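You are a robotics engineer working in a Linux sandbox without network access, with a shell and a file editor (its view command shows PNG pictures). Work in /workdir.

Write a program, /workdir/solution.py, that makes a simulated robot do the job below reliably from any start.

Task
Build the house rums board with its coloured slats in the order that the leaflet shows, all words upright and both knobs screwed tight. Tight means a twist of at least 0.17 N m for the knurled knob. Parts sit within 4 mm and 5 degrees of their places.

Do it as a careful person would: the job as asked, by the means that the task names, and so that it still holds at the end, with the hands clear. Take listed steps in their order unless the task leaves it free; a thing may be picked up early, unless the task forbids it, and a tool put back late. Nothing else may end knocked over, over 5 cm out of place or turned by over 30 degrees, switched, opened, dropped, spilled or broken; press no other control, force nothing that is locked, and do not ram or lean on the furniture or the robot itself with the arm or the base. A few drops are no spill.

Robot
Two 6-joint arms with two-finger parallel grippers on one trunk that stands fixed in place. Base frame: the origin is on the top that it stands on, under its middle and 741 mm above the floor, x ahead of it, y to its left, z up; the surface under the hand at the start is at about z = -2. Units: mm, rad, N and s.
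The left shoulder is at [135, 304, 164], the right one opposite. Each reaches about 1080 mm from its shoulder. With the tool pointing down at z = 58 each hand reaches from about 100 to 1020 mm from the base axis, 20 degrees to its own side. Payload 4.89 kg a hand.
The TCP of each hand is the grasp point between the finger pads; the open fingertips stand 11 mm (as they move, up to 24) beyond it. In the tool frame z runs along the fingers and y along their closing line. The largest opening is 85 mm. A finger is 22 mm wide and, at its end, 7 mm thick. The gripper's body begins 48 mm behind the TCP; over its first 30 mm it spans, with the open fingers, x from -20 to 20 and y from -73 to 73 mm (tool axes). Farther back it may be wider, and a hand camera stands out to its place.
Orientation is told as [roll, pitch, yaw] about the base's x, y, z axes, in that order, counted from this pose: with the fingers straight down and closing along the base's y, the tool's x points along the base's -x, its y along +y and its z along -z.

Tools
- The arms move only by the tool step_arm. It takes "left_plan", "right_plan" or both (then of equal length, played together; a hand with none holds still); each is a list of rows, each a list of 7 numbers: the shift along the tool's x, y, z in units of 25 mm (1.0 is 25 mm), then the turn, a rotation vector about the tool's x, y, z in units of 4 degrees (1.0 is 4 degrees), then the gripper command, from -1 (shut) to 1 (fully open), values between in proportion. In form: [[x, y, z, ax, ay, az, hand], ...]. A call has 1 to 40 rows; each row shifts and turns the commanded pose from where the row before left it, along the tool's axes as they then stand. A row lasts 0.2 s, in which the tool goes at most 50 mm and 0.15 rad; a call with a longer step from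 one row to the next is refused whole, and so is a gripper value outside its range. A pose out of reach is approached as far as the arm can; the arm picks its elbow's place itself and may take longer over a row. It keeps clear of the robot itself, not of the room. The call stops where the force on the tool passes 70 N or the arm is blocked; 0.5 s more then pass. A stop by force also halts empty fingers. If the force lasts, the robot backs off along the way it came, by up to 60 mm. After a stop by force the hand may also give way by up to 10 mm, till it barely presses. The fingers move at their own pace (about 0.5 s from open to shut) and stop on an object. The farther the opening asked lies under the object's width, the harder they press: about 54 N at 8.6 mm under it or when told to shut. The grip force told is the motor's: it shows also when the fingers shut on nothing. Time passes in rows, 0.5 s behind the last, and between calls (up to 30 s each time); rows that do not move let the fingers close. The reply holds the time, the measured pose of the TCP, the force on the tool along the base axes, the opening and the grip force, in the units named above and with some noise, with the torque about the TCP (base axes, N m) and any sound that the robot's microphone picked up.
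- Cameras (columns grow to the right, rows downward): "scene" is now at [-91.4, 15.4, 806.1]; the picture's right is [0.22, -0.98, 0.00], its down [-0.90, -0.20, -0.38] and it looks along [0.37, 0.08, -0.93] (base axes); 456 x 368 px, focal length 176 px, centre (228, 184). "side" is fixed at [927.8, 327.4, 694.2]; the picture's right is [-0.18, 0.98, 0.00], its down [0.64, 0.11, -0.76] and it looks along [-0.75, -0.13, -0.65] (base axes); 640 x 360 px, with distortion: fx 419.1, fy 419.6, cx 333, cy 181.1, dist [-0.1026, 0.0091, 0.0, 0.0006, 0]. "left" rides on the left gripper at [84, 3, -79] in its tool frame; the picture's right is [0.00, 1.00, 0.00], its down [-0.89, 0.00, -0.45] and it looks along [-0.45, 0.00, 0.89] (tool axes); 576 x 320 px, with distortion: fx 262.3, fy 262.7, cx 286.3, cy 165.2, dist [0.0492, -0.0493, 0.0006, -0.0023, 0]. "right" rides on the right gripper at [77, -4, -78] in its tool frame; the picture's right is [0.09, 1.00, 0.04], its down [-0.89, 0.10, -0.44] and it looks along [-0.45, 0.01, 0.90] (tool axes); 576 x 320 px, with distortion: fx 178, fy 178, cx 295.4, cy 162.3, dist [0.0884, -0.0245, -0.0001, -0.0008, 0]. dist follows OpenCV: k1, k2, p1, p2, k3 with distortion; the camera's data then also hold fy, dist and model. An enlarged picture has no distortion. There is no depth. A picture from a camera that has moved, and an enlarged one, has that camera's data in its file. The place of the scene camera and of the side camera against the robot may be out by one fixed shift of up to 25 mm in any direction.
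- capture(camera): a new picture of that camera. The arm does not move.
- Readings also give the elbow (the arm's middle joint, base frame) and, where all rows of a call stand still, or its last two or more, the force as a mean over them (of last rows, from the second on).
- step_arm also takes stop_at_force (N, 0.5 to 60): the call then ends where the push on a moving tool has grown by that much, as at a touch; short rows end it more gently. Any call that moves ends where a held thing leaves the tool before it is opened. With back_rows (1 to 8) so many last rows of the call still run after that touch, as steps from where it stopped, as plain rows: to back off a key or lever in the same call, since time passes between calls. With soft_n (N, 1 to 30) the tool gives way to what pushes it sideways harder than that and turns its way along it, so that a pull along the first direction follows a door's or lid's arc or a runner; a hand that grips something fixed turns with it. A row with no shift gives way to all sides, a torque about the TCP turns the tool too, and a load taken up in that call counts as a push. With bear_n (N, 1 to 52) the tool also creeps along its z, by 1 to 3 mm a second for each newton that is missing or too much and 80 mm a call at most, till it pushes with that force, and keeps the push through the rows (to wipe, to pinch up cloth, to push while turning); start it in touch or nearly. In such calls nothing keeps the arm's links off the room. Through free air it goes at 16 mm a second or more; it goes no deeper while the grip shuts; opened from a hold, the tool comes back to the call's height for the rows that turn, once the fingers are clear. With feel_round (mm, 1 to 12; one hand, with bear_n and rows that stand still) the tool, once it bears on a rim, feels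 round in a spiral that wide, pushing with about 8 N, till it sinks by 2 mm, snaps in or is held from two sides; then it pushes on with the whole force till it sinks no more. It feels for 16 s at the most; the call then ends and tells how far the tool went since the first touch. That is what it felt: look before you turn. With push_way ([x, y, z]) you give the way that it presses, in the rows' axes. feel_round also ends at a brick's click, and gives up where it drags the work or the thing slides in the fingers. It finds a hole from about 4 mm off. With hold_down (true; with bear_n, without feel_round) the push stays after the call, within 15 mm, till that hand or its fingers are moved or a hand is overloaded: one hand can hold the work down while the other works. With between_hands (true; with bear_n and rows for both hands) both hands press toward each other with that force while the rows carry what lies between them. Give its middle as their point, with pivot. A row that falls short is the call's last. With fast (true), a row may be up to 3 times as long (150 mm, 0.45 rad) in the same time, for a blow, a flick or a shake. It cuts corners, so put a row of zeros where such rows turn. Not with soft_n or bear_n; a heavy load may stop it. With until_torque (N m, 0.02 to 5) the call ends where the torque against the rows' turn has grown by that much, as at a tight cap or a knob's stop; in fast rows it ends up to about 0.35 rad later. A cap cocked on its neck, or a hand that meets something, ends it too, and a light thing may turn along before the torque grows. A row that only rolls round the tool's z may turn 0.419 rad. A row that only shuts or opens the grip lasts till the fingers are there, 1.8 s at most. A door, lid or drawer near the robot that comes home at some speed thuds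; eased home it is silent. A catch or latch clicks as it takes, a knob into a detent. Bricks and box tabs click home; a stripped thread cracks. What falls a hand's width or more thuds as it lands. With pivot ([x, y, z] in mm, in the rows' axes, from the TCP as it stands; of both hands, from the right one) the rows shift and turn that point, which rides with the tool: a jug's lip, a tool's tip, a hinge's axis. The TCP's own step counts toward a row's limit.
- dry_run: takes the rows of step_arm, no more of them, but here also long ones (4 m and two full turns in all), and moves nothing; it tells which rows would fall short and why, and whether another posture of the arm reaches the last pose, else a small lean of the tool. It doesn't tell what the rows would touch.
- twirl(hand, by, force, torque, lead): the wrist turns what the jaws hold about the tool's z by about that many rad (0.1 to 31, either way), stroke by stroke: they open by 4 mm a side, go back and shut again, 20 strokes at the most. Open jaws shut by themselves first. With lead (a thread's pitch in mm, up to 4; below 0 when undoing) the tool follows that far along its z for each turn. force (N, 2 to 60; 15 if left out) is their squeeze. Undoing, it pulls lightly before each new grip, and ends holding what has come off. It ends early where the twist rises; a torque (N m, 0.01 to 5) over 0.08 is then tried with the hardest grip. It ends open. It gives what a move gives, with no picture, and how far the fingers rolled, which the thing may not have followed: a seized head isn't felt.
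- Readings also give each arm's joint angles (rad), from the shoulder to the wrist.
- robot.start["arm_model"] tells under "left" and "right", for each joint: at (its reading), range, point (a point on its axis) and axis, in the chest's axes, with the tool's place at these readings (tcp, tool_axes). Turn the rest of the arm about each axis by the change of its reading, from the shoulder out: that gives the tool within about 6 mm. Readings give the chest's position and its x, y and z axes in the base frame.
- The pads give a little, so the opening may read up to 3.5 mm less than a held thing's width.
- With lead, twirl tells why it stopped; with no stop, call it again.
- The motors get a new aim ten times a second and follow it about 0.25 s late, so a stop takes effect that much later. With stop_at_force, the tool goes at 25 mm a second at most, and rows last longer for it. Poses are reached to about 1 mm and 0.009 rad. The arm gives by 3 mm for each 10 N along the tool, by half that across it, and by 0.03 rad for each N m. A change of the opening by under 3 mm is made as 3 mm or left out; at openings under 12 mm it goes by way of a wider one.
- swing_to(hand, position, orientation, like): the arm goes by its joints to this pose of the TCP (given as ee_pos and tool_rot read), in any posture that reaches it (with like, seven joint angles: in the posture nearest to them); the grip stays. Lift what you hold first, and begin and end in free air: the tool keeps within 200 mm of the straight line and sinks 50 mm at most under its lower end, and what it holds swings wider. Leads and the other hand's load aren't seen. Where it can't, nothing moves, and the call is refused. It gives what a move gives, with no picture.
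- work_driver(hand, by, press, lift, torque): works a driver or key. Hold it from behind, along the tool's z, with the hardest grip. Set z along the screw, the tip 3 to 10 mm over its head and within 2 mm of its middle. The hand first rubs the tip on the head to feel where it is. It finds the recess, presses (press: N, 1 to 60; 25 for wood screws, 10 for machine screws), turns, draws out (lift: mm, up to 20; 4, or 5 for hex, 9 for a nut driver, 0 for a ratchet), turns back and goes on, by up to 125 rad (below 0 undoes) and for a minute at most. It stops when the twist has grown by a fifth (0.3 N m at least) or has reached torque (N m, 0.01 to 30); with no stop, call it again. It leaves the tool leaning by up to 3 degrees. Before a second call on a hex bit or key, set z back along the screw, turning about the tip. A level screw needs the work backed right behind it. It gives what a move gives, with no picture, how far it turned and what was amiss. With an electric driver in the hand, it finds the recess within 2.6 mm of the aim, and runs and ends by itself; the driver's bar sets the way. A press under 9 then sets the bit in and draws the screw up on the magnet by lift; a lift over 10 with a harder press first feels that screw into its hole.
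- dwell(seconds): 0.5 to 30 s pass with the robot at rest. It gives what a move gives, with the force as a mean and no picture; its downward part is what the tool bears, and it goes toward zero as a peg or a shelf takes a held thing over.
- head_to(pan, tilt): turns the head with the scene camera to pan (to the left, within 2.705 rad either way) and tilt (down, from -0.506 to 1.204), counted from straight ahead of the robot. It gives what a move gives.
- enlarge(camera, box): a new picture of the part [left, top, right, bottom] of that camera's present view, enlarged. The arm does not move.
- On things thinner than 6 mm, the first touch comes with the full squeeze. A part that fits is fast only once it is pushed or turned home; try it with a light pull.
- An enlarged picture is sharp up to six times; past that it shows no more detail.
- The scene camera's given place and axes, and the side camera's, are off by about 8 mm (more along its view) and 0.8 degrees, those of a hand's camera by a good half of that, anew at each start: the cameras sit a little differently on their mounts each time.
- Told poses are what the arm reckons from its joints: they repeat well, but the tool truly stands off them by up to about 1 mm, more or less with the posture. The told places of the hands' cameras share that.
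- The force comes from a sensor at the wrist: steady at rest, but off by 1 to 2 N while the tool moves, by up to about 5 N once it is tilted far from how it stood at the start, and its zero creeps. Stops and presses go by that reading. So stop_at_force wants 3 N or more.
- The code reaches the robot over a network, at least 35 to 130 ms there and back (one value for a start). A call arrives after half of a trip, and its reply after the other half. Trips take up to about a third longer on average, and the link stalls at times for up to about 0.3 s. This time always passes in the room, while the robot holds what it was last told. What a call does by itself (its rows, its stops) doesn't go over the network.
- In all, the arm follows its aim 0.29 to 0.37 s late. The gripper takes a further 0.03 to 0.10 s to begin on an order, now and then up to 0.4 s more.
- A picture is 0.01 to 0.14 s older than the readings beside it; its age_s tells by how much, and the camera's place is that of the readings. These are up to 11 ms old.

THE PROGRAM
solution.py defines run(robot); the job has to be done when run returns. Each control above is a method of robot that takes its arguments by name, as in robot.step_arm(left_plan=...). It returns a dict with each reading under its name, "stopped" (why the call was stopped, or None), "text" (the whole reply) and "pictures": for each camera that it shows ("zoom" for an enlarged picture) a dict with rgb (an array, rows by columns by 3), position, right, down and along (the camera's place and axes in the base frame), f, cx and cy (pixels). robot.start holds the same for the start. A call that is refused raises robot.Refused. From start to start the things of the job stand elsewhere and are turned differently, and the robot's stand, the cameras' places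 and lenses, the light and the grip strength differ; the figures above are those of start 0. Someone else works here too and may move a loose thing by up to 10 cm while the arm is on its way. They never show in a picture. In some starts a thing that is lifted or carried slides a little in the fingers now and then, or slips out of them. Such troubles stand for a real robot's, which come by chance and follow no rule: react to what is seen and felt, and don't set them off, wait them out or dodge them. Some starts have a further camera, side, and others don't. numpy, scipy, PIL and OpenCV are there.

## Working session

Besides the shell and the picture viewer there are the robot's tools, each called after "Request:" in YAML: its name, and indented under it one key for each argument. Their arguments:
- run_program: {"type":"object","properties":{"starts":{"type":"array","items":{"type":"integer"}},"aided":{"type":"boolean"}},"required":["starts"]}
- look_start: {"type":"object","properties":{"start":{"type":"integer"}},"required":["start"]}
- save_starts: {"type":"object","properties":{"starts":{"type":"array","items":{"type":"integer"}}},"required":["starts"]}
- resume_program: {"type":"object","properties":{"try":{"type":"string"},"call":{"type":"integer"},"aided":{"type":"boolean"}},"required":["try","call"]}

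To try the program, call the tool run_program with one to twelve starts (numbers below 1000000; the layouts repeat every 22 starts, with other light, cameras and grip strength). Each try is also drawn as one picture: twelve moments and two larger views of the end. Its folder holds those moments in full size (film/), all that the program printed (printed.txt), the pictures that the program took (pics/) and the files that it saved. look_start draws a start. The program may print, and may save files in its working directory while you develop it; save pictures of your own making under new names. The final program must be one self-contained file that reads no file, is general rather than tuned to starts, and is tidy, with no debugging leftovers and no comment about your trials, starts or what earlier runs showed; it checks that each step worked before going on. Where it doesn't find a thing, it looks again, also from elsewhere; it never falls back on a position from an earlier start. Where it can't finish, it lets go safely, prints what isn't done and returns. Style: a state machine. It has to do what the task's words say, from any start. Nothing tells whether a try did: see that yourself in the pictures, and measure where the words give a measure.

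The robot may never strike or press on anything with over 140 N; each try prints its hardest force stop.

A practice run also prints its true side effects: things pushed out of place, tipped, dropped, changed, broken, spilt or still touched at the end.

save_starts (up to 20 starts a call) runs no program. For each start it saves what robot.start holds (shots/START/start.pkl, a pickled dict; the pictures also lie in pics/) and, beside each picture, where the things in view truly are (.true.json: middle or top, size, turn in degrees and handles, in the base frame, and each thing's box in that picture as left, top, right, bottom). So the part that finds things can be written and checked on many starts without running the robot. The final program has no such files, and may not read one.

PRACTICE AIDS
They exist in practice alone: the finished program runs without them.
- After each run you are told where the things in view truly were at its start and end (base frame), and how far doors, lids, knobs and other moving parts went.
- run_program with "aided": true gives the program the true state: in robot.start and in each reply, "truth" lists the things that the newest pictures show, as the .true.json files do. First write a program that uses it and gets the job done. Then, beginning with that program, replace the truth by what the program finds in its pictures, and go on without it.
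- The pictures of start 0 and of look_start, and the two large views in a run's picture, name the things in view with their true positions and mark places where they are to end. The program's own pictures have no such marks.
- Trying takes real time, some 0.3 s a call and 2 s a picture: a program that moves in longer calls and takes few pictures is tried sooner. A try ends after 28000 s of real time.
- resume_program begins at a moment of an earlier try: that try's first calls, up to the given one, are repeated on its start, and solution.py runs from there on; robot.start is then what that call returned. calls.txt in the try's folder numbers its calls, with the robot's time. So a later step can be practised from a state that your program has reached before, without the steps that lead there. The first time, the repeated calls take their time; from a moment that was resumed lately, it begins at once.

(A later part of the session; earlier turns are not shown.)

View /workdir/dev/m.png

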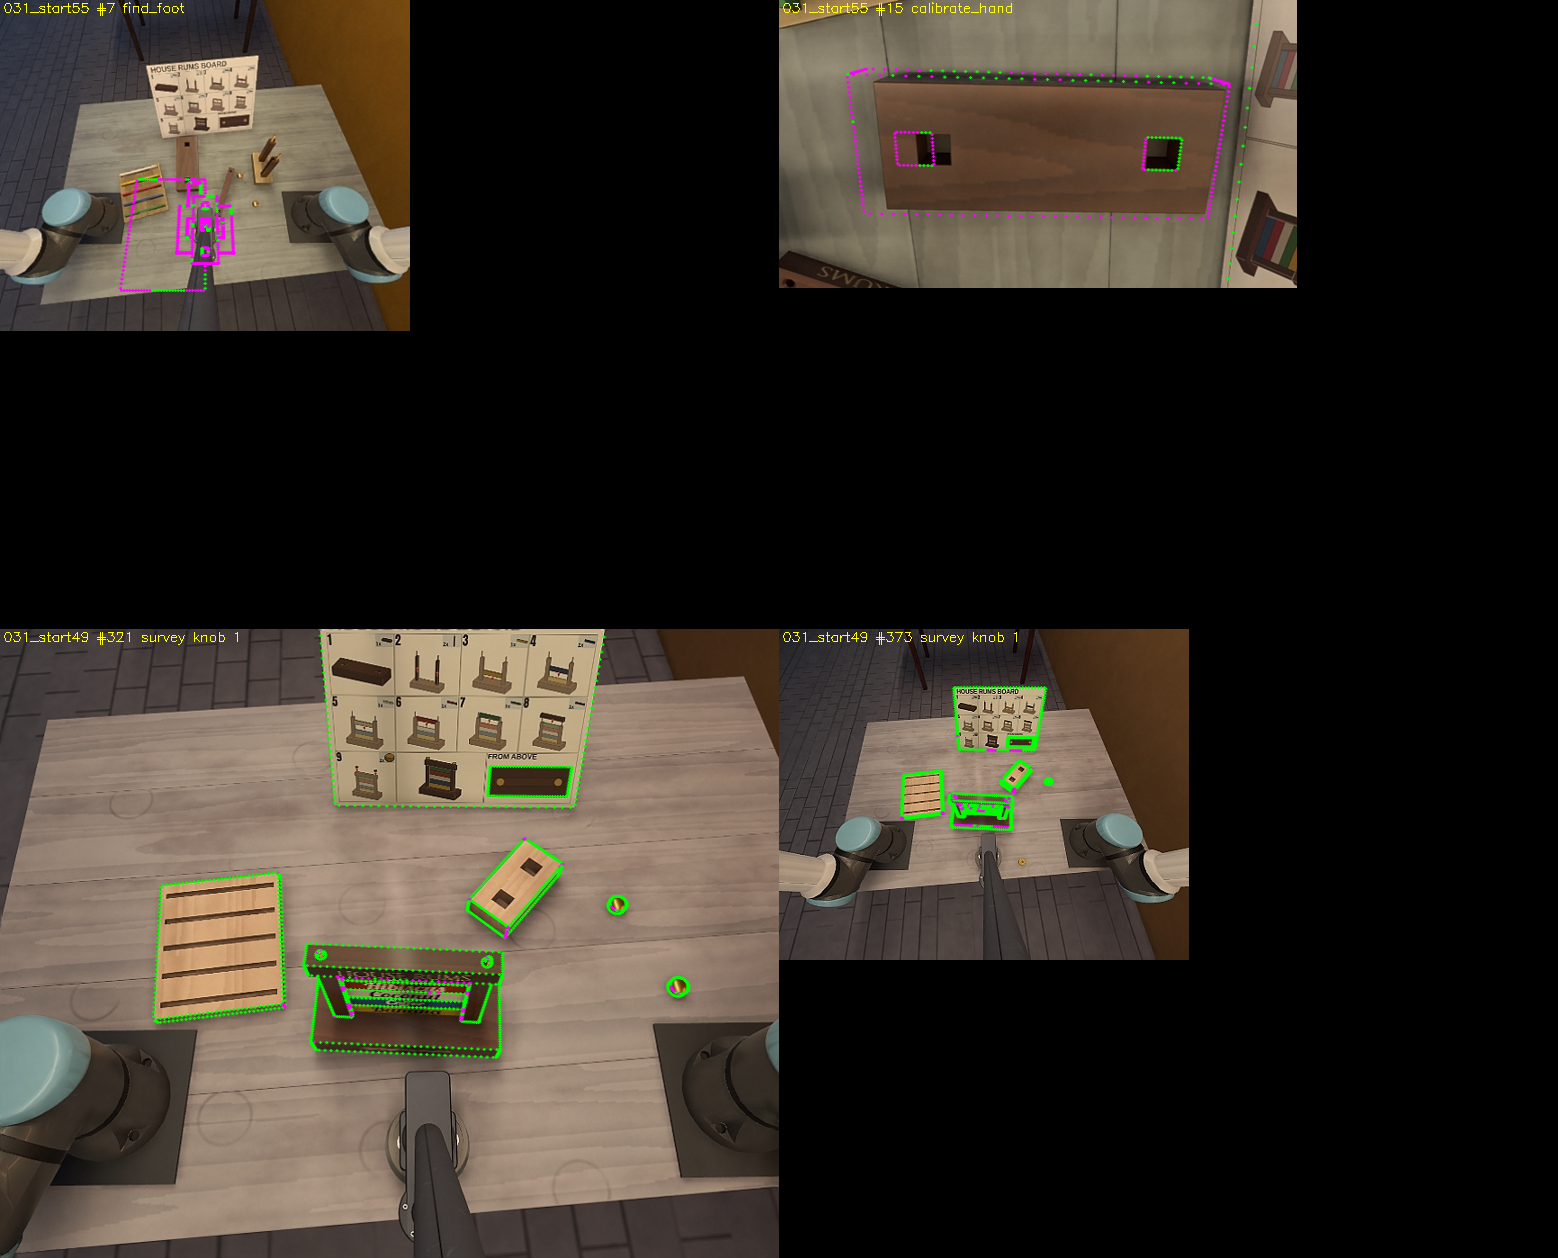

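```bash
cd /workdir && wc -l dev/src/*.py && cat dev/src/10_geometry.py dev/src/20_parts.py
```

```text
  140 dev/src/10_geometry.py
  202 dev/src/20_parts.py
  161 dev/src/30_camera.py
  140 dev/src/40_fit.py
  290 dev/src/50_bench.py
  239 dev/src/60_arm.py
  159 dev/src/70_steps.py
  119 dev/src/75_plan.py
  559 dev/src/80_job.py
 2009 total
"""Builds the house rums board: two posts, five slats in the leaflet's order, the rail, two knobs.

Every part is a small solid model whose edges are matched to the pictures. The head camera gives
the rough places, the hand cameras the exact ones. One arm works at a time while the other stands
upright, out of the way. The job itself is the state machine in class Job. Units: mm, rad, N.
"""
import itertools
from collections import Counter, namedtuple
from contextlib import suppress
from copy import copy

import cv2
import numpy as np
from scipy import ndimage
from scipy.optimize import linear_sum_assignment
from scipy.spatial.distance import cdist
from scipy.spatial.transform import Rotation

# ------------------------------------------------------------------------------------ geometry

X, Y, Z = np.eye(3)
DOWN = np.diag([-1.0, 1.0, -1.0])       # the tool's axes with the fingers straight down
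CUBE_TURNS = Rotation.create_group("O").as_matrix().round()


def first(items):
    return items[0]


def turn(vector):
    return Rotation.from_rotvec(vector).as_matrix()


def turn_vector(matrix):
    return Rotation.from_matrix(matrix).as_rotvec()


def heading(angle):
    return np.array([np.cos(angle), np.sin(angle), 0.0])


def bearing(vector):
    return np.arctan2(vector[1], vector[0])


def wrap(angle):
    return (angle + np.pi) % (2 * np.pi) - np.pi


def length(vectors):
    return np.linalg.norm(vectors, axis=-1)


def unit(vectors):
    return vectors / np.maximum(length(vectors), 1e-9)[..., None]


def level(vector):
    return vector * [1, 1, 0]


class Pose:
    """A place p and axes R (columns). pose @ other chains poses, pose(points) maps points."""

    def __init__(self, p=(0, 0, 0), R=np.eye(3)):
        self.p, self.R = np.array(p, float), np.array(R, float)

    def __matmul__(self, other):
        return Pose(self(other.p), self.R @ other.R)

    def __call__(self, points):
        return np.asarray(points, float) @ self.R.T + self.p

    def inverse(self):
        return Pose(-self.R.T @ self.p, self.R.T)

    def shifted(self, vector):
        return Pose(self.p + vector, self.R)

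    def turned(self, vector, about):
        rotation = turn(vector)
        return Pose(about + rotation @ (self.p - about), rotation @ self.R)

    def toward(self, other, share):
        return Pose(self.p + share * (other.p - self.p),
                    self.R @ turn(share * turn_vector(self.R.T @ other.R)))

    def angle_to(self, other):
        return length(turn_vector(self.R.T @ other.R))

    @property
    def yaw(self):
        return bearing(self.R[:, 0])


def upright(place, yaw=0.0):
    return Pose(place, turn(yaw * Z))


def fingers_down(place, yaw=0.0, lean=0.0):
    """A pose of the tool. It leans about the line along which the fingers close."""
    return Pose(place, turn(yaw * Z) @ turn(lean * Y) @ DOWN)


class Box:
    """A solid block between two corners, given in the axes of a pose."""

    def __init__(self, pose, low, high):
        low, high = np.array(low, float), np.array(high, float)
        self.inward = (pose @ Pose((low + high) / 2)).inverse()
        self.half = abs(high - low) / 2

    @property
    def corners(self):
        return self.inward.inverse()(self.half * list(itertools.product((-1, 1), repeat=3)))

    def distance(self, points):
        beyond = abs(self.inward(points)) - self.half
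        return length(np.maximum(beyond, 0)) + np.minimum(beyond.max(-1), 0)

    def hides(self, points, eye):
        """Which of the points the block hides from the eye; those on its near faces stay seen."""
        start = self.inward(eye)
        ray = self.inward(points) - start
        ray[abs(ray) < 1e-9] = 1e-9
        a, b = (0.15 - self.half - start) / ray, (self.half - 0.15 - start) / ray
        enter, leave = np.minimum(a, b).max(-1), np.maximum(a, b).min(-1)
        return (enter < leave) & (enter < 1) & (leave > 0)


def clearance(balls, boxes):
    """How far each ball, a centre and a radius, is from the nearest block."""
    return np.min([box.distance(balls[:, :3]) for box in boxes], 0) - balls[:, 3]


def spacing(balls, others):
    """How far each ball is from the nearest of the others."""
    return (cdist(balls[:, :3], others[:, :3]) - others[:, 3]).min(1) - balls[:, 3]


# --------------------------------------------------------------------------------------- parts
# Measures of a kit of size 1. A part's origin is the middle of its underside.

FOOT_HEIGHT, SOCKET_PLACE, SOCKET_FLOOR = 41.1, 83.7, 7.6
POST_HEIGHT, STUD_TOP, STUD_PLACE = 182.0, 221.0, -3.8
SLAT_LENGTH, SLAT_THICKNESS, SLAT_HEIGHT = 156.7, 7.0, 29.3
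SLOT_PITCH, SLOT_FLOOR, POST_PITCH = 43.0, 6.5, 71.0
RAIL_HEIGHT, KNOB_HEIGHT, KNOB_WIDTH = 29.3, 18.8, 24.0


def rectangle(x_size, y_size, z, x=0.0, y=0.0):
    signs = np.array([(-1, -1, 0), (1, -1, 0), (1, 1, 0), (-1, 1, 0), (-1, -1, 0)])
    return signs * [x_size / 2, y_size / 2, 0] + [x, y, z]


def circle(radius, z, x=0.0, count=16):
    return np.array([radius * heading(angle) + [x, 0, z] for angle in np.linspace(0, 2 * np.pi, count + 1)])


def prism(top):
    """The edges of the body under a closed outline."""
    return [top, level(top), *np.stack([top, level(top)], 1)[1:]]


def block(x_size, y_size, z_size):
    return (-x_size / 2, -y_size / 2, 0), (x_size / 2, y_size / 2, z_size)


class Shape:
    """A model: blocks that fill it, points along its sharp edges, and its round bodies.

    sure is the share of its outline that a picture must bear out for it to count as seen.
    """

    def __init__(self, blocks, lines, rounds=(), sure=0.5):
        self.blocks, self.rounds = np.array(blocks, float), [np.vstack(rings) for rings in rounds]
        self.points, self.tangents = self.dotted(lines)
        self.bounds = np.array([*self.blocks, *((body.min(0), body.max(0)) for body in self.rounds)])
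        self.low, self.high = self.bounds.min((0, 1)), self.bounds.max((0, 1))
        self.core = np.array([self.blocks.min((0, 1)), self.blocks.max((0, 1))])
        self.axis = Z if rounds else X      # its length, or that of its thread
        self.sure = sure

    @property
    def lookalikes(self):
        """The turns after which it fills about the same room."""
        if self is KNOB:
            return [turn(angle * X) for angle in (0, np.pi)] + [turn(way) for way in circle(np.pi / 2, 0, count=12)]
        return [axes for axes in CUBE_TURNS if self.axis @ axes @ self.axis]

    @staticmethod
    def dotted(lines):
        points, tangents = [np.zeros((0, 3))], [np.zeros((0, 3))]
        for line in lines:
            for a, b in itertools.pairwise(np.array(line, float)):
                count = int(np.clip(length(b - a) / 2.5, 1, 30))
                points.append(a + np.outer(np.arange(count) + 0.5, b - a) / count)
                tangents.append(np.tile(unit(b - a), (count, 1)))
        return np.vstack(points), np.vstack(tangents)


def board_shape(size, marks=(), sure=0.5):
    return Shape([block(*size)], [*prism(rectangle(*size)), *marks], sure=sure)


def post_shape():
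    """The groove faces +x and widens at the top."""
    def section(groove, floor, z):
        half = [(-11.5, 10.75), (11.5, 10.75), (11.5, groove), (floor, groove)]
        return np.array([(x, y, z) for x, y in half] + [(x, -y, z) for x, y in half[::-1]] + [(*half[0], z)])

    bottom, neck, top = section(4.1, 3.5, 0), section(4.1, 3.5, POST_HEIGHT - 10), section(6.2, 2.3, POST_HEIGHT)
    edges = [(bottom[index], (neck if index in (2, 5) else top)[index]) for index in (0, 1, 2, 5, 6, 7)]
    blocks = [(bottom[7], (2.3, *top[0, 1:])), ((-11.5, 4.1, 0), top[1]), ((-11.5, -4.1, 0), top[6])]
    stud = [circle(radius, z, STUD_PLACE) for radius, z in ((2.85, POST_HEIGHT), (2.85, STUD_TOP - 1), (2, STUD_TOP))]
    return Shape(blocks, [bottom, top, *edges], [stud])


def knob_shape():
    dome = [circle(12.25 * np.cos(angle), 13.9 + (KNOB_HEIGHT - 14.1) * np.sin(angle), count=40)
            for angle in np.linspace(0, 1.4, 6)]
    underside = [circle(radius, 0, count=48) for radius in (8.2, 4.2)]
    return Shape([block(17, 17, 13.9)], [dome[0], *underside], [[circle(12.25, 4.3, count=40), *dome]])


FOOT = board_shape((244.8, 94.0, FOOT_HEIGHT),
                   [rectangle(24.5, 22.5, FOOT_HEIGHT, side * SOCKET_PLACE) for side in (-1, 1)])
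RAIL = board_shape((207.4, 25.4, RAIL_HEIGHT),
                   [circle(5.3, RAIL_HEIGHT, side * (SOCKET_PLACE - STUD_PLACE)) for side in (-1, 1)], sure=0.55)
SLAT = board_shape((SLAT_LENGTH, SLAT_THICKNESS, SLAT_HEIGHT), sure=0.65)
SLAT_BLOCK = board_shape((176.2, 211.4, 15.5))
POST_BLOCK = board_shape((70.5, 137.0, 35.2))
SLOTS = Shape(SLAT_BLOCK.blocks, [rectangle(160, 8, 15.5, 0, row * SLOT_PITCH) for row in range(-2, 3)])
SOCKETS = Shape(POST_BLOCK.blocks, [rectangle(24.5, 22.5, 35.2, 0, side * POST_PITCH / 2) for side in (-1, 1)])
POST, KNOB = post_shape(), knob_shape()

# The leaflet leans back. SHEET maps its printed side, from the middle of the lower edge on.
SHEET = Pose(R=turn(np.radians(61) * X))
LEAFLET = Shape([((-210, 0, -4), (210, 303, 0))], [rectangle(420, 303, 0, 0, 151.5), rectangle(137, 52, 0, 125.5, 46)])

# The rims of the open finger pads as the hand's camera sees them, in the tool's axes.
PAD_RIMS = np.array([[(-8, 42.5, 9.2), (8, 42.5, 9.2)], [(11, 43, 6.85), (11, 48.5, 6.85)],
                     [(13.4, 42.5, 4), (13.4, 42.5, -22)], [(-9.75, 42.5, 4), (-9.75, 42.5, -22)]])
PADS = Shape([block(1, 1, 1)], [*PAD_RIMS, *PAD_RIMS * [1, -1, 1]])


class Part:
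    """A thing on the table. It moves with its holder, which is another part or an arm."""

    def __init__(self, name, shape, size, pose=Pose(), holder=None):
        self.name, self.shape, self.size = name, shape, size
        self.local, self.holder = pose, holder
        self.haunts = []        # poses from which it has been taken, or to which it was to go
        self.decoys = []        # places where it seemed to be, but wasn't

    @property
    def pose(self):
        return self.holder.pose @ self.local if self.holder else self.local

    @pose.setter
    def pose(self, pose):
        self.local = self.holder.pose.inverse() @ pose if self.holder else pose

    def give_to(self, holder):
        pose, self.holder = self.pose, holder
        self.pose = pose

    def at(self, points):
        return self.pose(self.size * points)

    @property
    def middle(self):
        return self.at(self.shape.core.mean(0))

    @property
    def up(self):
        """That one of its own axes, with its sign, which points up most."""
        axis = np.argmax(abs(self.pose.R[2]))
        return np.sign(self.pose.R[2, axis]) * np.eye(3)[axis]

    @property
    def tilt(self):
        """The turn that would make its upper face level."""
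        return np.cross(self.pose.R @ self.up, Z)

    @property
    def top(self):
        """The plane of its upper face."""
        low, high = self.shape.core
        return Pose(self.at((low + high + self.up * (high - low)) / 2), turn(-self.tilt))

    @property
    def corners(self):
        return Box(self.pose, self.size * self.shape.low, self.size * self.shape.high).corners

    @property
    def hulls(self):
        return [Box(self.pose, low, high) for low, high in self.size * self.shape.bounds]

    @property
    def solids(self):
        return [Box(self.pose, low, high) for low, high in self.size * self.shape.blocks]

    @property
    def skin(self):
        """Some points all over the part, in its own axes."""
        return self.size * self.shape.points[::5]

    @property
    def flesh(self):
        """Some points within the part."""
        low, high = self.shape.core
        return self.at(low + (high - low) * list(itertools.product((0.08, 0.2, 0.5, 0.8, 0.92), repeat=3)))

    def spun(self, axes):
        """Its pose if it were turned about its middle, to these axes within its own."""
        return Pose(self.middle, self.pose.R @ axes) @ Pose(-self.size * self.shape.core.mean(0))

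    def lay(self, axes, height):
        """Turns the part to the axes, and brings its lowest corner to the height."""
        self.pose = self.spun(self.pose.R.T @ axes)
        self.pose = self.pose.shifted((height - self.corners[:, 2].min()) * Z)

    def outline(self, picture):
        """Points and tangents, in the model's axes, of the edges and of the round bodies' rims."""
        rims = []
        for body in self.shape.rounds:
            order = cv2.convexHull(picture.project(self.at(body)).astype(np.float32), returnPoints=False).ravel()
            rims.append(body[[*order, order[0]]])
        points, tangents = Shape.dotted(rims)
        return np.vstack([self.shape.points, points]), np.vstack([self.shape.tangents, tangents])

    def freedom(self, spread, frame=None):
        """For a fit: the part may shift and turn, in the frame's axes, by about these six amounts."""
        frame = frame or Pose(self.middle)
        relative = frame.inverse() @ self.pose

        def apply(values):
            self.pose = frame @ Pose(values[:3], turn(values[3:])) @ relative
        return apply, spread
```

```bash
cd /workdir && cat dev/src/30_camera.py dev/src/40_fit.py
```

```text
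# ------------------------------------------------------------------------------------ pictures

def sample(image, pixels):
    """The image's values at pixel places of any shape (..., 2); zero outside."""
    pixels = np.asarray(pixels, np.float32) - np.float32(0.5)
    grid = pixels.reshape(pixels.shape[0], -1, 2)
    values = cv2.remap(image, grid, None, cv2.INTER_LINEAR)
    return values.reshape(pixels.shape[:-1] + image.shape[2:])


def shades(rgb, blur):
    """Logarithmic lightness, warmth and greenness: their steps don't depend on the light."""
    red, green, blue = cv2.split(np.log(cv2.GaussianBlur(rgb.astype(np.float32), (0, 0), blur) + 14))
    return cv2.merge([(red + green + blue) / 3, red - blue, green - (red + blue) / 2])


def camera_pose(data):
    axes = np.column_stack([data["right"], data["down"], data["along"]])
    return Pose(data["position"], Rotation.from_matrix(axes).as_matrix())


class Picture:
    """A picture with its lens and place. error is the camera's own six numbers of misplacement."""

    def __init__(self, data, error, covers=()):
        self.rgb = np.ascontiguousarray(data["rgb"])
        self.size = np.array(self.rgb.shape[1::-1])
        self.told = camera_pose(data)
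        self.error = error
        self.covers = list(covers)
        self.focal = np.array([data["f"], data.get("fy", data["f"])])
        self.centre = np.array([data["cx"], data["cy"]])
        self.distortion = data.get("dist")
        self.weights = np.ones(self.rgb.shape[:2], np.float32)      # of the edges that it shows
        self._slopes = None

    @property
    def pose(self):
        return self.told @ Pose(self.error[:3], turn(self.error[3:]))

    def shift(self, vector):
        """Corrects the camera's place, for all of its pictures."""
        self.error[:3] += self.told.R.T @ vector

    def project(self, points):
        local = self.pose.inverse()(points)
        flat = local[..., :2] / np.maximum(local[..., 2:], 1.0)
        if self.distortion is not None:
            k1, k2, p1, p2, k3 = self.distortion
            widest = 1.1 * length(self.size / 2 / self.focal)
            x, y = np.moveaxis(flat / np.maximum(length(flat) / widest, 1)[..., None], -1, 0)
            r = x * x + y * y
            flat = flat * (1 + r * (k1 + r * (k2 + r * k3)))[..., None] + np.stack(
                [2 * p1 * x * y + p2 * (r + 2 * x * x), p1 * (r + 2 * y * y) + 2 * p2 * x * y], -1)
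        return self.centre + self.focal * flat

    def pixels_per_mm(self, points):
        return self.focal[0] / np.maximum(self.pose.inverse()(points)[..., 2], 1.0)

    def shows(self, points, solids=(), margin=4):
        pixels = self.project(points)
        seen = ((pixels > margin) & (pixels < self.size - margin)).all(-1)
        for solid in itertools.chain(self.covers, solids):
            seen &= ~solid.hides(points, self.pose.p)
        return seen

    @property
    def slopes(self):
        """Gradients of the shades along the columns and the rows."""
        if self._slopes is None:
            image = shades(self.rgb, 0.9)
            image[..., 1:] = 1.6 * cv2.GaussianBlur(image[..., 1:], (0, 0), 0.9)
            self._slopes = [cv2.Sobel(image, -1, *axis, scale=1 / 8) for axis in ((1, 0), (0, 1))]
        return self._slopes

    @property
    def tints(self):
        """The shades against that of the table, which fills most of a wide view. Lightness counts half."""
        image = shades(self.rgb, 0.8)
        return (image - np.median(image, (0, 1))) * np.float32([0.5, 1, 1])

    def shades_at(self, points):
        return sample(shades(self.rgb, 0.6), self.project(points))

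    def shade_of(self, points):
        return np.median(self.shades_at(points), 0)


class Camera:
    """The head's camera, or that of an arm."""

    def __init__(self, robot, name, arm=None):
        self.robot, self.name, self.arm = robot, name, arm
        self.error = np.zeros(6)
        self.data = robot.capture(camera=name)["pictures"][name]
        self.mount = arm.pose.inverse() @ camera_pose(self.data) if arm else None

    def _picture(self, data):
        return Picture(data, self.error, self.arm.hand_solids() + self.arm.partner.hand_solids() if self.arm else ())

    def capture(self):
        self.data = self.robot.capture(camera=self.name)["pictures"][self.name]
        return self._picture(self.data)

    def _frame(self, points, margin, most):
        """The corners of the part of the present view that holds the points."""
        view = Picture(self.data, self.error)
        if self.arm:
            view.told = self.arm.pose @ self.mount
        pixels = np.clip(view.project(points), 0, view.size)
        border = margin * view.pixels_per_mm(points).mean()
        low, high = pixels.min(0) - border, pixels.max(0) + border
        half = view.size / 2 * np.clip(((high - low) / view.size).max(), 1 / most, 1)
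        middle = np.clip((low + high) / 2, half, view.size - half)
        return middle - half, middle + half

    def _enlarge(self, low, high):
        box = [float(value) for value in (*low, *high)]
        return self.robot.enlarge(camera=self.name, box=box)["pictures"]["zoom"]

    def close_up(self, points, margin=10.0):
        """A picture enlarged so that it just holds the points, with a margin in mm."""
        low, high = self._frame(points, margin, 6)
        if high[0] - low[0] > 0.85 * self.data["rgb"].shape[1]:
            return self.capture()
        return self._picture(self._enlarge(low, high))

    def finger_view(self):
        """A picture of the open fingers, placed in the tool's axes."""
        view = self.close_up(self.arm.pose(PADS.points))
        view.told, view.covers = self.arm.pose.inverse() @ view.told, []
        return view

    def mosaic(self, points):
        """One large picture of the points, joined from four enlarged ones."""
        whole = self.capture()
        low, high = self._frame(points, 0, 3)
        zoom = 1.9 * whole.size[0] / (high - low)[0]
        size = tuple(int(value) for value in zoom * (high - low))
        data = dict(self.data, f=zoom * whole.focal[0])
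        data["cx"], data["cy"] = zoom * (whole.centre - low)

        def laid_out(source, image):
            k = data["f"] / source["f"]
            shift = [data[c] - 0.5 - k * (source[c] - 0.5) for c in ("cx", "cy")]
            matrix = np.array([[k, 0, shift[0]], [0, k, shift[1]]])
            return cv2.warpAffine(image.astype(np.float32), matrix, size, borderMode=cv2.BORDER_REPLICATE)

        backdrop = laid_out(self.data, whole.rgb)
        total, weights = 1e-3 * backdrop, 1e-3
        for corner in itertools.product((0, 0.47), repeat=2):
            start = low + corner * (high - low)
            tile = self._enlarge(start, start + 0.53 * (high - low))
            inner = np.pad(np.ones(np.array(tile["rgb"].shape[:2]) - 4), 2)
            weight = laid_out(tile, np.minimum(ndimage.distance_transform_edt(inner), 30))[..., None]
            image = laid_out(tile, tile["rgb"])
            light, own = (cv2.blur((part + 5) * (weight > 0), (81, 81)) + 1e-3 for part in (backdrop, image))
            total, weights = total + weight * image * light / own, weights + weight
        return self._picture(dict(data, rgb=np.clip(total / weights, 0, 255).astype(np.uint8)))


# ------------------------------------------------------------------- matching models to pictures

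GRAIN = 0.012           # slope of the shades that noise and wood grain stay under


def numbers_freedom(array, spread):
    """For a fit: the array's numbers may change by about these amounts."""
    start = array.copy()

    def apply(values):
        array[:] = start + values
    return apply, spread


class Match:
    """The edges that a picture shows near those points of a part's outline that are in view."""

    def __init__(self, part, picture, solids, reach):
        self.part, self.picture = part, picture
        points, tangents = part.outline(picture)
        facing = ~np.any([solid.hides(part.at(points), picture.pose.p) for solid in part.solids], 0)
        seen = facing & picture.shows(part.at(points), solids)
        self.facing, self.points = facing.sum(), points[seen]
        self.pixels = picture.project(part.at(self.points))
        along = unit(picture.project(part.at(self.points + 0.1 * tangents[seen])) - self.pixels)
        self.normals = along @ np.array([[0, 1], [-1, 0]])
        scale = np.median(picture.pixels_per_mm(part.at(points)))
        self.strokes = np.stack([self.pixels + way * scale * along for way in (-4, 4)], 1)
        self.tolerance = np.clip(0.5 * scale, 1.5, 4)
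        self.reach = int(np.clip(reach * scale, 2.7 * self.tolerance, 40))
        self.noise = np.hypot(0.4, 0.15 * picture.pixels_per_mm(part.at(self.points)))
        self.offsets, self.merits = np.zeros((2, len(self.points), 4))
        if len(self.points):
            self._find_edges(along)

    def _find_edges(self, along):
        steps = np.arange(-self.reach - 1, self.reach + 2)
        places = (self.pixels[:, None, None] + steps[:, None, None] * self.normals[:, None, None]
                  + np.array([-2, 0, 2])[:, None] * along[:, None, None])
        slopes = np.stack([sample(slope, places).mean(2) for slope in self.picture.slopes], -1)
        across, lengthwise = (length(np.einsum("nsck,nk->nsc", slopes, way)) for way in (self.normals, along))
        before, here, after = across[:, :-2], across[:, 1:-1], across[:, 2:]
        offsets = steps[1:-1] + (after - before) / np.maximum(4 * here - 2 * before - 2 * after, 1e-9)
        merits = ((here > before) & (here >= after)) * here ** 2 / (here ** 2 + GRAIN ** 2 + 3 * lengthwise[:, 1:-1] ** 2)
        merits *= np.sqrt(here / (here.max(1, keepdims=True) + 1e-9)) * sample(self.picture.weights, places[:, 1:-1, 1])
        best = np.argsort(-merits, 1)[:, :4]
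        self.offsets = np.clip(np.take_along_axis(offsets, best, 1), -99, 99)
        self.merits = np.take_along_axis(merits, best, 1)

    def shifts(self):
        """How far the points have moved across the outline since they were matched, in pixels."""
        return ((self.picture.project(self.part.at(self.points)) - self.pixels) * self.normals).sum(-1)

    @property
    def hits(self):
        """How many of the points lie on an edge."""
        return (self.merits * np.exp(-(self.offsets / self.tolerance) ** 2 / 2)).max(1).sum()


def fit(parts, pictures, freedoms, others=(), reaches=(6, 3, 2)):
    """Changes what is free till the parts' outlines lie on the pictures' edges. Reaches are in mm."""
    spread = np.concatenate([spread for _, spread in freedoms]).astype(float)
    splits = np.cumsum([len(spread) for _, spread in freedoms])[:-1]
    basis = np.diag(spread)[:, spread > 0]

    def apply(values):
        for (change, _), own in zip(freedoms, np.split(basis @ values, splits)):
            change(own)

    def shifts(values):
        apply(values)
        return np.concatenate([match.shifts() for match in matches])

    units = np.eye(basis.shape[1])
    values = np.zeros(len(units))
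    for reach in reaches:
        solids = [solid for part in {*parts, *others} for solid in part.solids]
        matches = [Match(part, picture, solids, reach) for part in parts for picture in pictures]
        offsets, merits = (np.vstack([getattr(match, name) for match in matches]) for name in ("offsets", "merits"))
        widest = np.concatenate([np.full(len(match.points), match.reach / 2) for match in matches])
        noise = np.concatenate([match.noise for match in matches])
        # Points on one edge share their errors, so a match counts as a dozen measures at most.
        worth = np.concatenate([np.full(len(match.points), 12 / max(len(match.points), 100)) for match in matches])
        rates = np.column_stack([shifts(values + 0.01 * way) / 0.01 for way in units])
        step = np.zeros(len(units))
        for share in np.linspace(1, 0, 10):
            blur = widest ** share * (2 * noise) ** (1 - share)
            pulls = merits * np.exp(-((offsets - (rates @ step)[:, None]) / blur[:, None]) ** 2 / 2)
            pull = pulls.sum(1) + 1e-9
            weighted = rates.T * worth * pull / (pull + 0.2) / (blur / 2) ** 2
            step = np.linalg.solve(weighted @ rates + units, weighted @ ((pulls * offsets).sum(1) / pull) - values)
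        values += step
        apply(values)


def finger_depth(views):
    """By how much the camera sees its hand's fingers too far along the tool."""
    pads, tries = Part("pads", PADS, np.ones(1)), []
    for depth in range(-24, 25, 6):
        pads.pose = Pose(depth * Z)
        fit([pads], views, [pads.freedom((0, 0, 5, 0, 0, 0))], reaches=(3, 2, 1))
        tries.append((sum(Match(pads, view, [], 0).hits for view in views), pads.pose.p[2]))
    return max(tries)[1]


def scan(part, picture, plane, extent, cell, poses, solids=()):
    """Slides the part's edges that lie in a plane over it. Returns the best (score, pose) pairs."""
    half = np.round(np.array(extent) / cell).astype(int)
    columns, rows = np.meshgrid(np.arange(-half[0], half[0] + 1), np.arange(-half[1], half[1] + 1))
    places = plane(cell * np.stack([columns, rows, 0 * rows], -1))
    pixels = picture.project(places)
    image = sample(shades(picture.rgb, np.clip(0.6 * cell * picture.pixels_per_mm(plane.p), 0.7, 9)), pixels)
    open_view = np.ones(picture.rgb.shape[:2], np.float32)
    for solid in itertools.chain(picture.covers, solids):
        if picture.pose.inverse()(solid.corners)[:, 2].min() > 5:
            cv2.fillConvexPoly(open_view, cv2.convexHull(picture.project(solid.corners).astype(np.int32)), 0)
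    inside = ndimage.binary_erosion(sample(open_view, pixels) > 0.99, iterations=2) * sample(picture.weights, pixels)
    a, b = (cv2.Sobel(image, -1, *axis, scale=1 / 8) * np.float32([0.8, 1.6, 1.6]) for axis in ((1, 0), (0, 1)))
    energy = (a * a + b * b).sum(-1) + (2.5 * GRAIN) ** 2
    fields = [(inside * field.sum(-1) / energy).astype(np.float32) for field in (b * b - a * a, -2 * a * b)]
    best, which = np.full(rows.shape, -1.0), np.zeros(rows.shape, int)
    for index, pose in enumerate(poses):
        relative = plane.inverse() @ pose
        points, tangents = relative(part.size * part.shape.points), part.shape.tangents @ relative.R.T
        flat = (abs(points[:, 2]) < 1) & (abs(tangents[:, 2]) < 0.5)
        cells = np.round(points[flat, :2] / cell).astype(int)
        low = np.minimum(cells.min(0), 0)
        angles = 2 * np.arctan2(tangents[flat, 1], tangents[flat, 0])
        score = 0
        for field, weights in zip(fields, (np.cos(angles), np.sin(angles))):
            kernel = np.zeros((np.maximum(cells.max(0), 0) - low + 1)[::-1], np.float32)
            np.add.at(kernel, tuple((cells - low).T[::-1]), weights / len(cells))
            score = score + cv2.filter2D(field, -1, kernel, anchor=(-low).tolist(), borderType=cv2.BORDER_CONSTANT)
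        which[score > best] = index
        best = np.maximum(best, score)
    peaks = np.flatnonzero(best == ndimage.maximum_filter(best, 7))
    peaks = peaks[np.argsort(-best.flat[peaks])[:6]]
    return [(best.flat[peak], poses[which.flat[peak]].shifted(places.reshape(-1, 3)[peak] - plane.p)) for peak in peaks]
```

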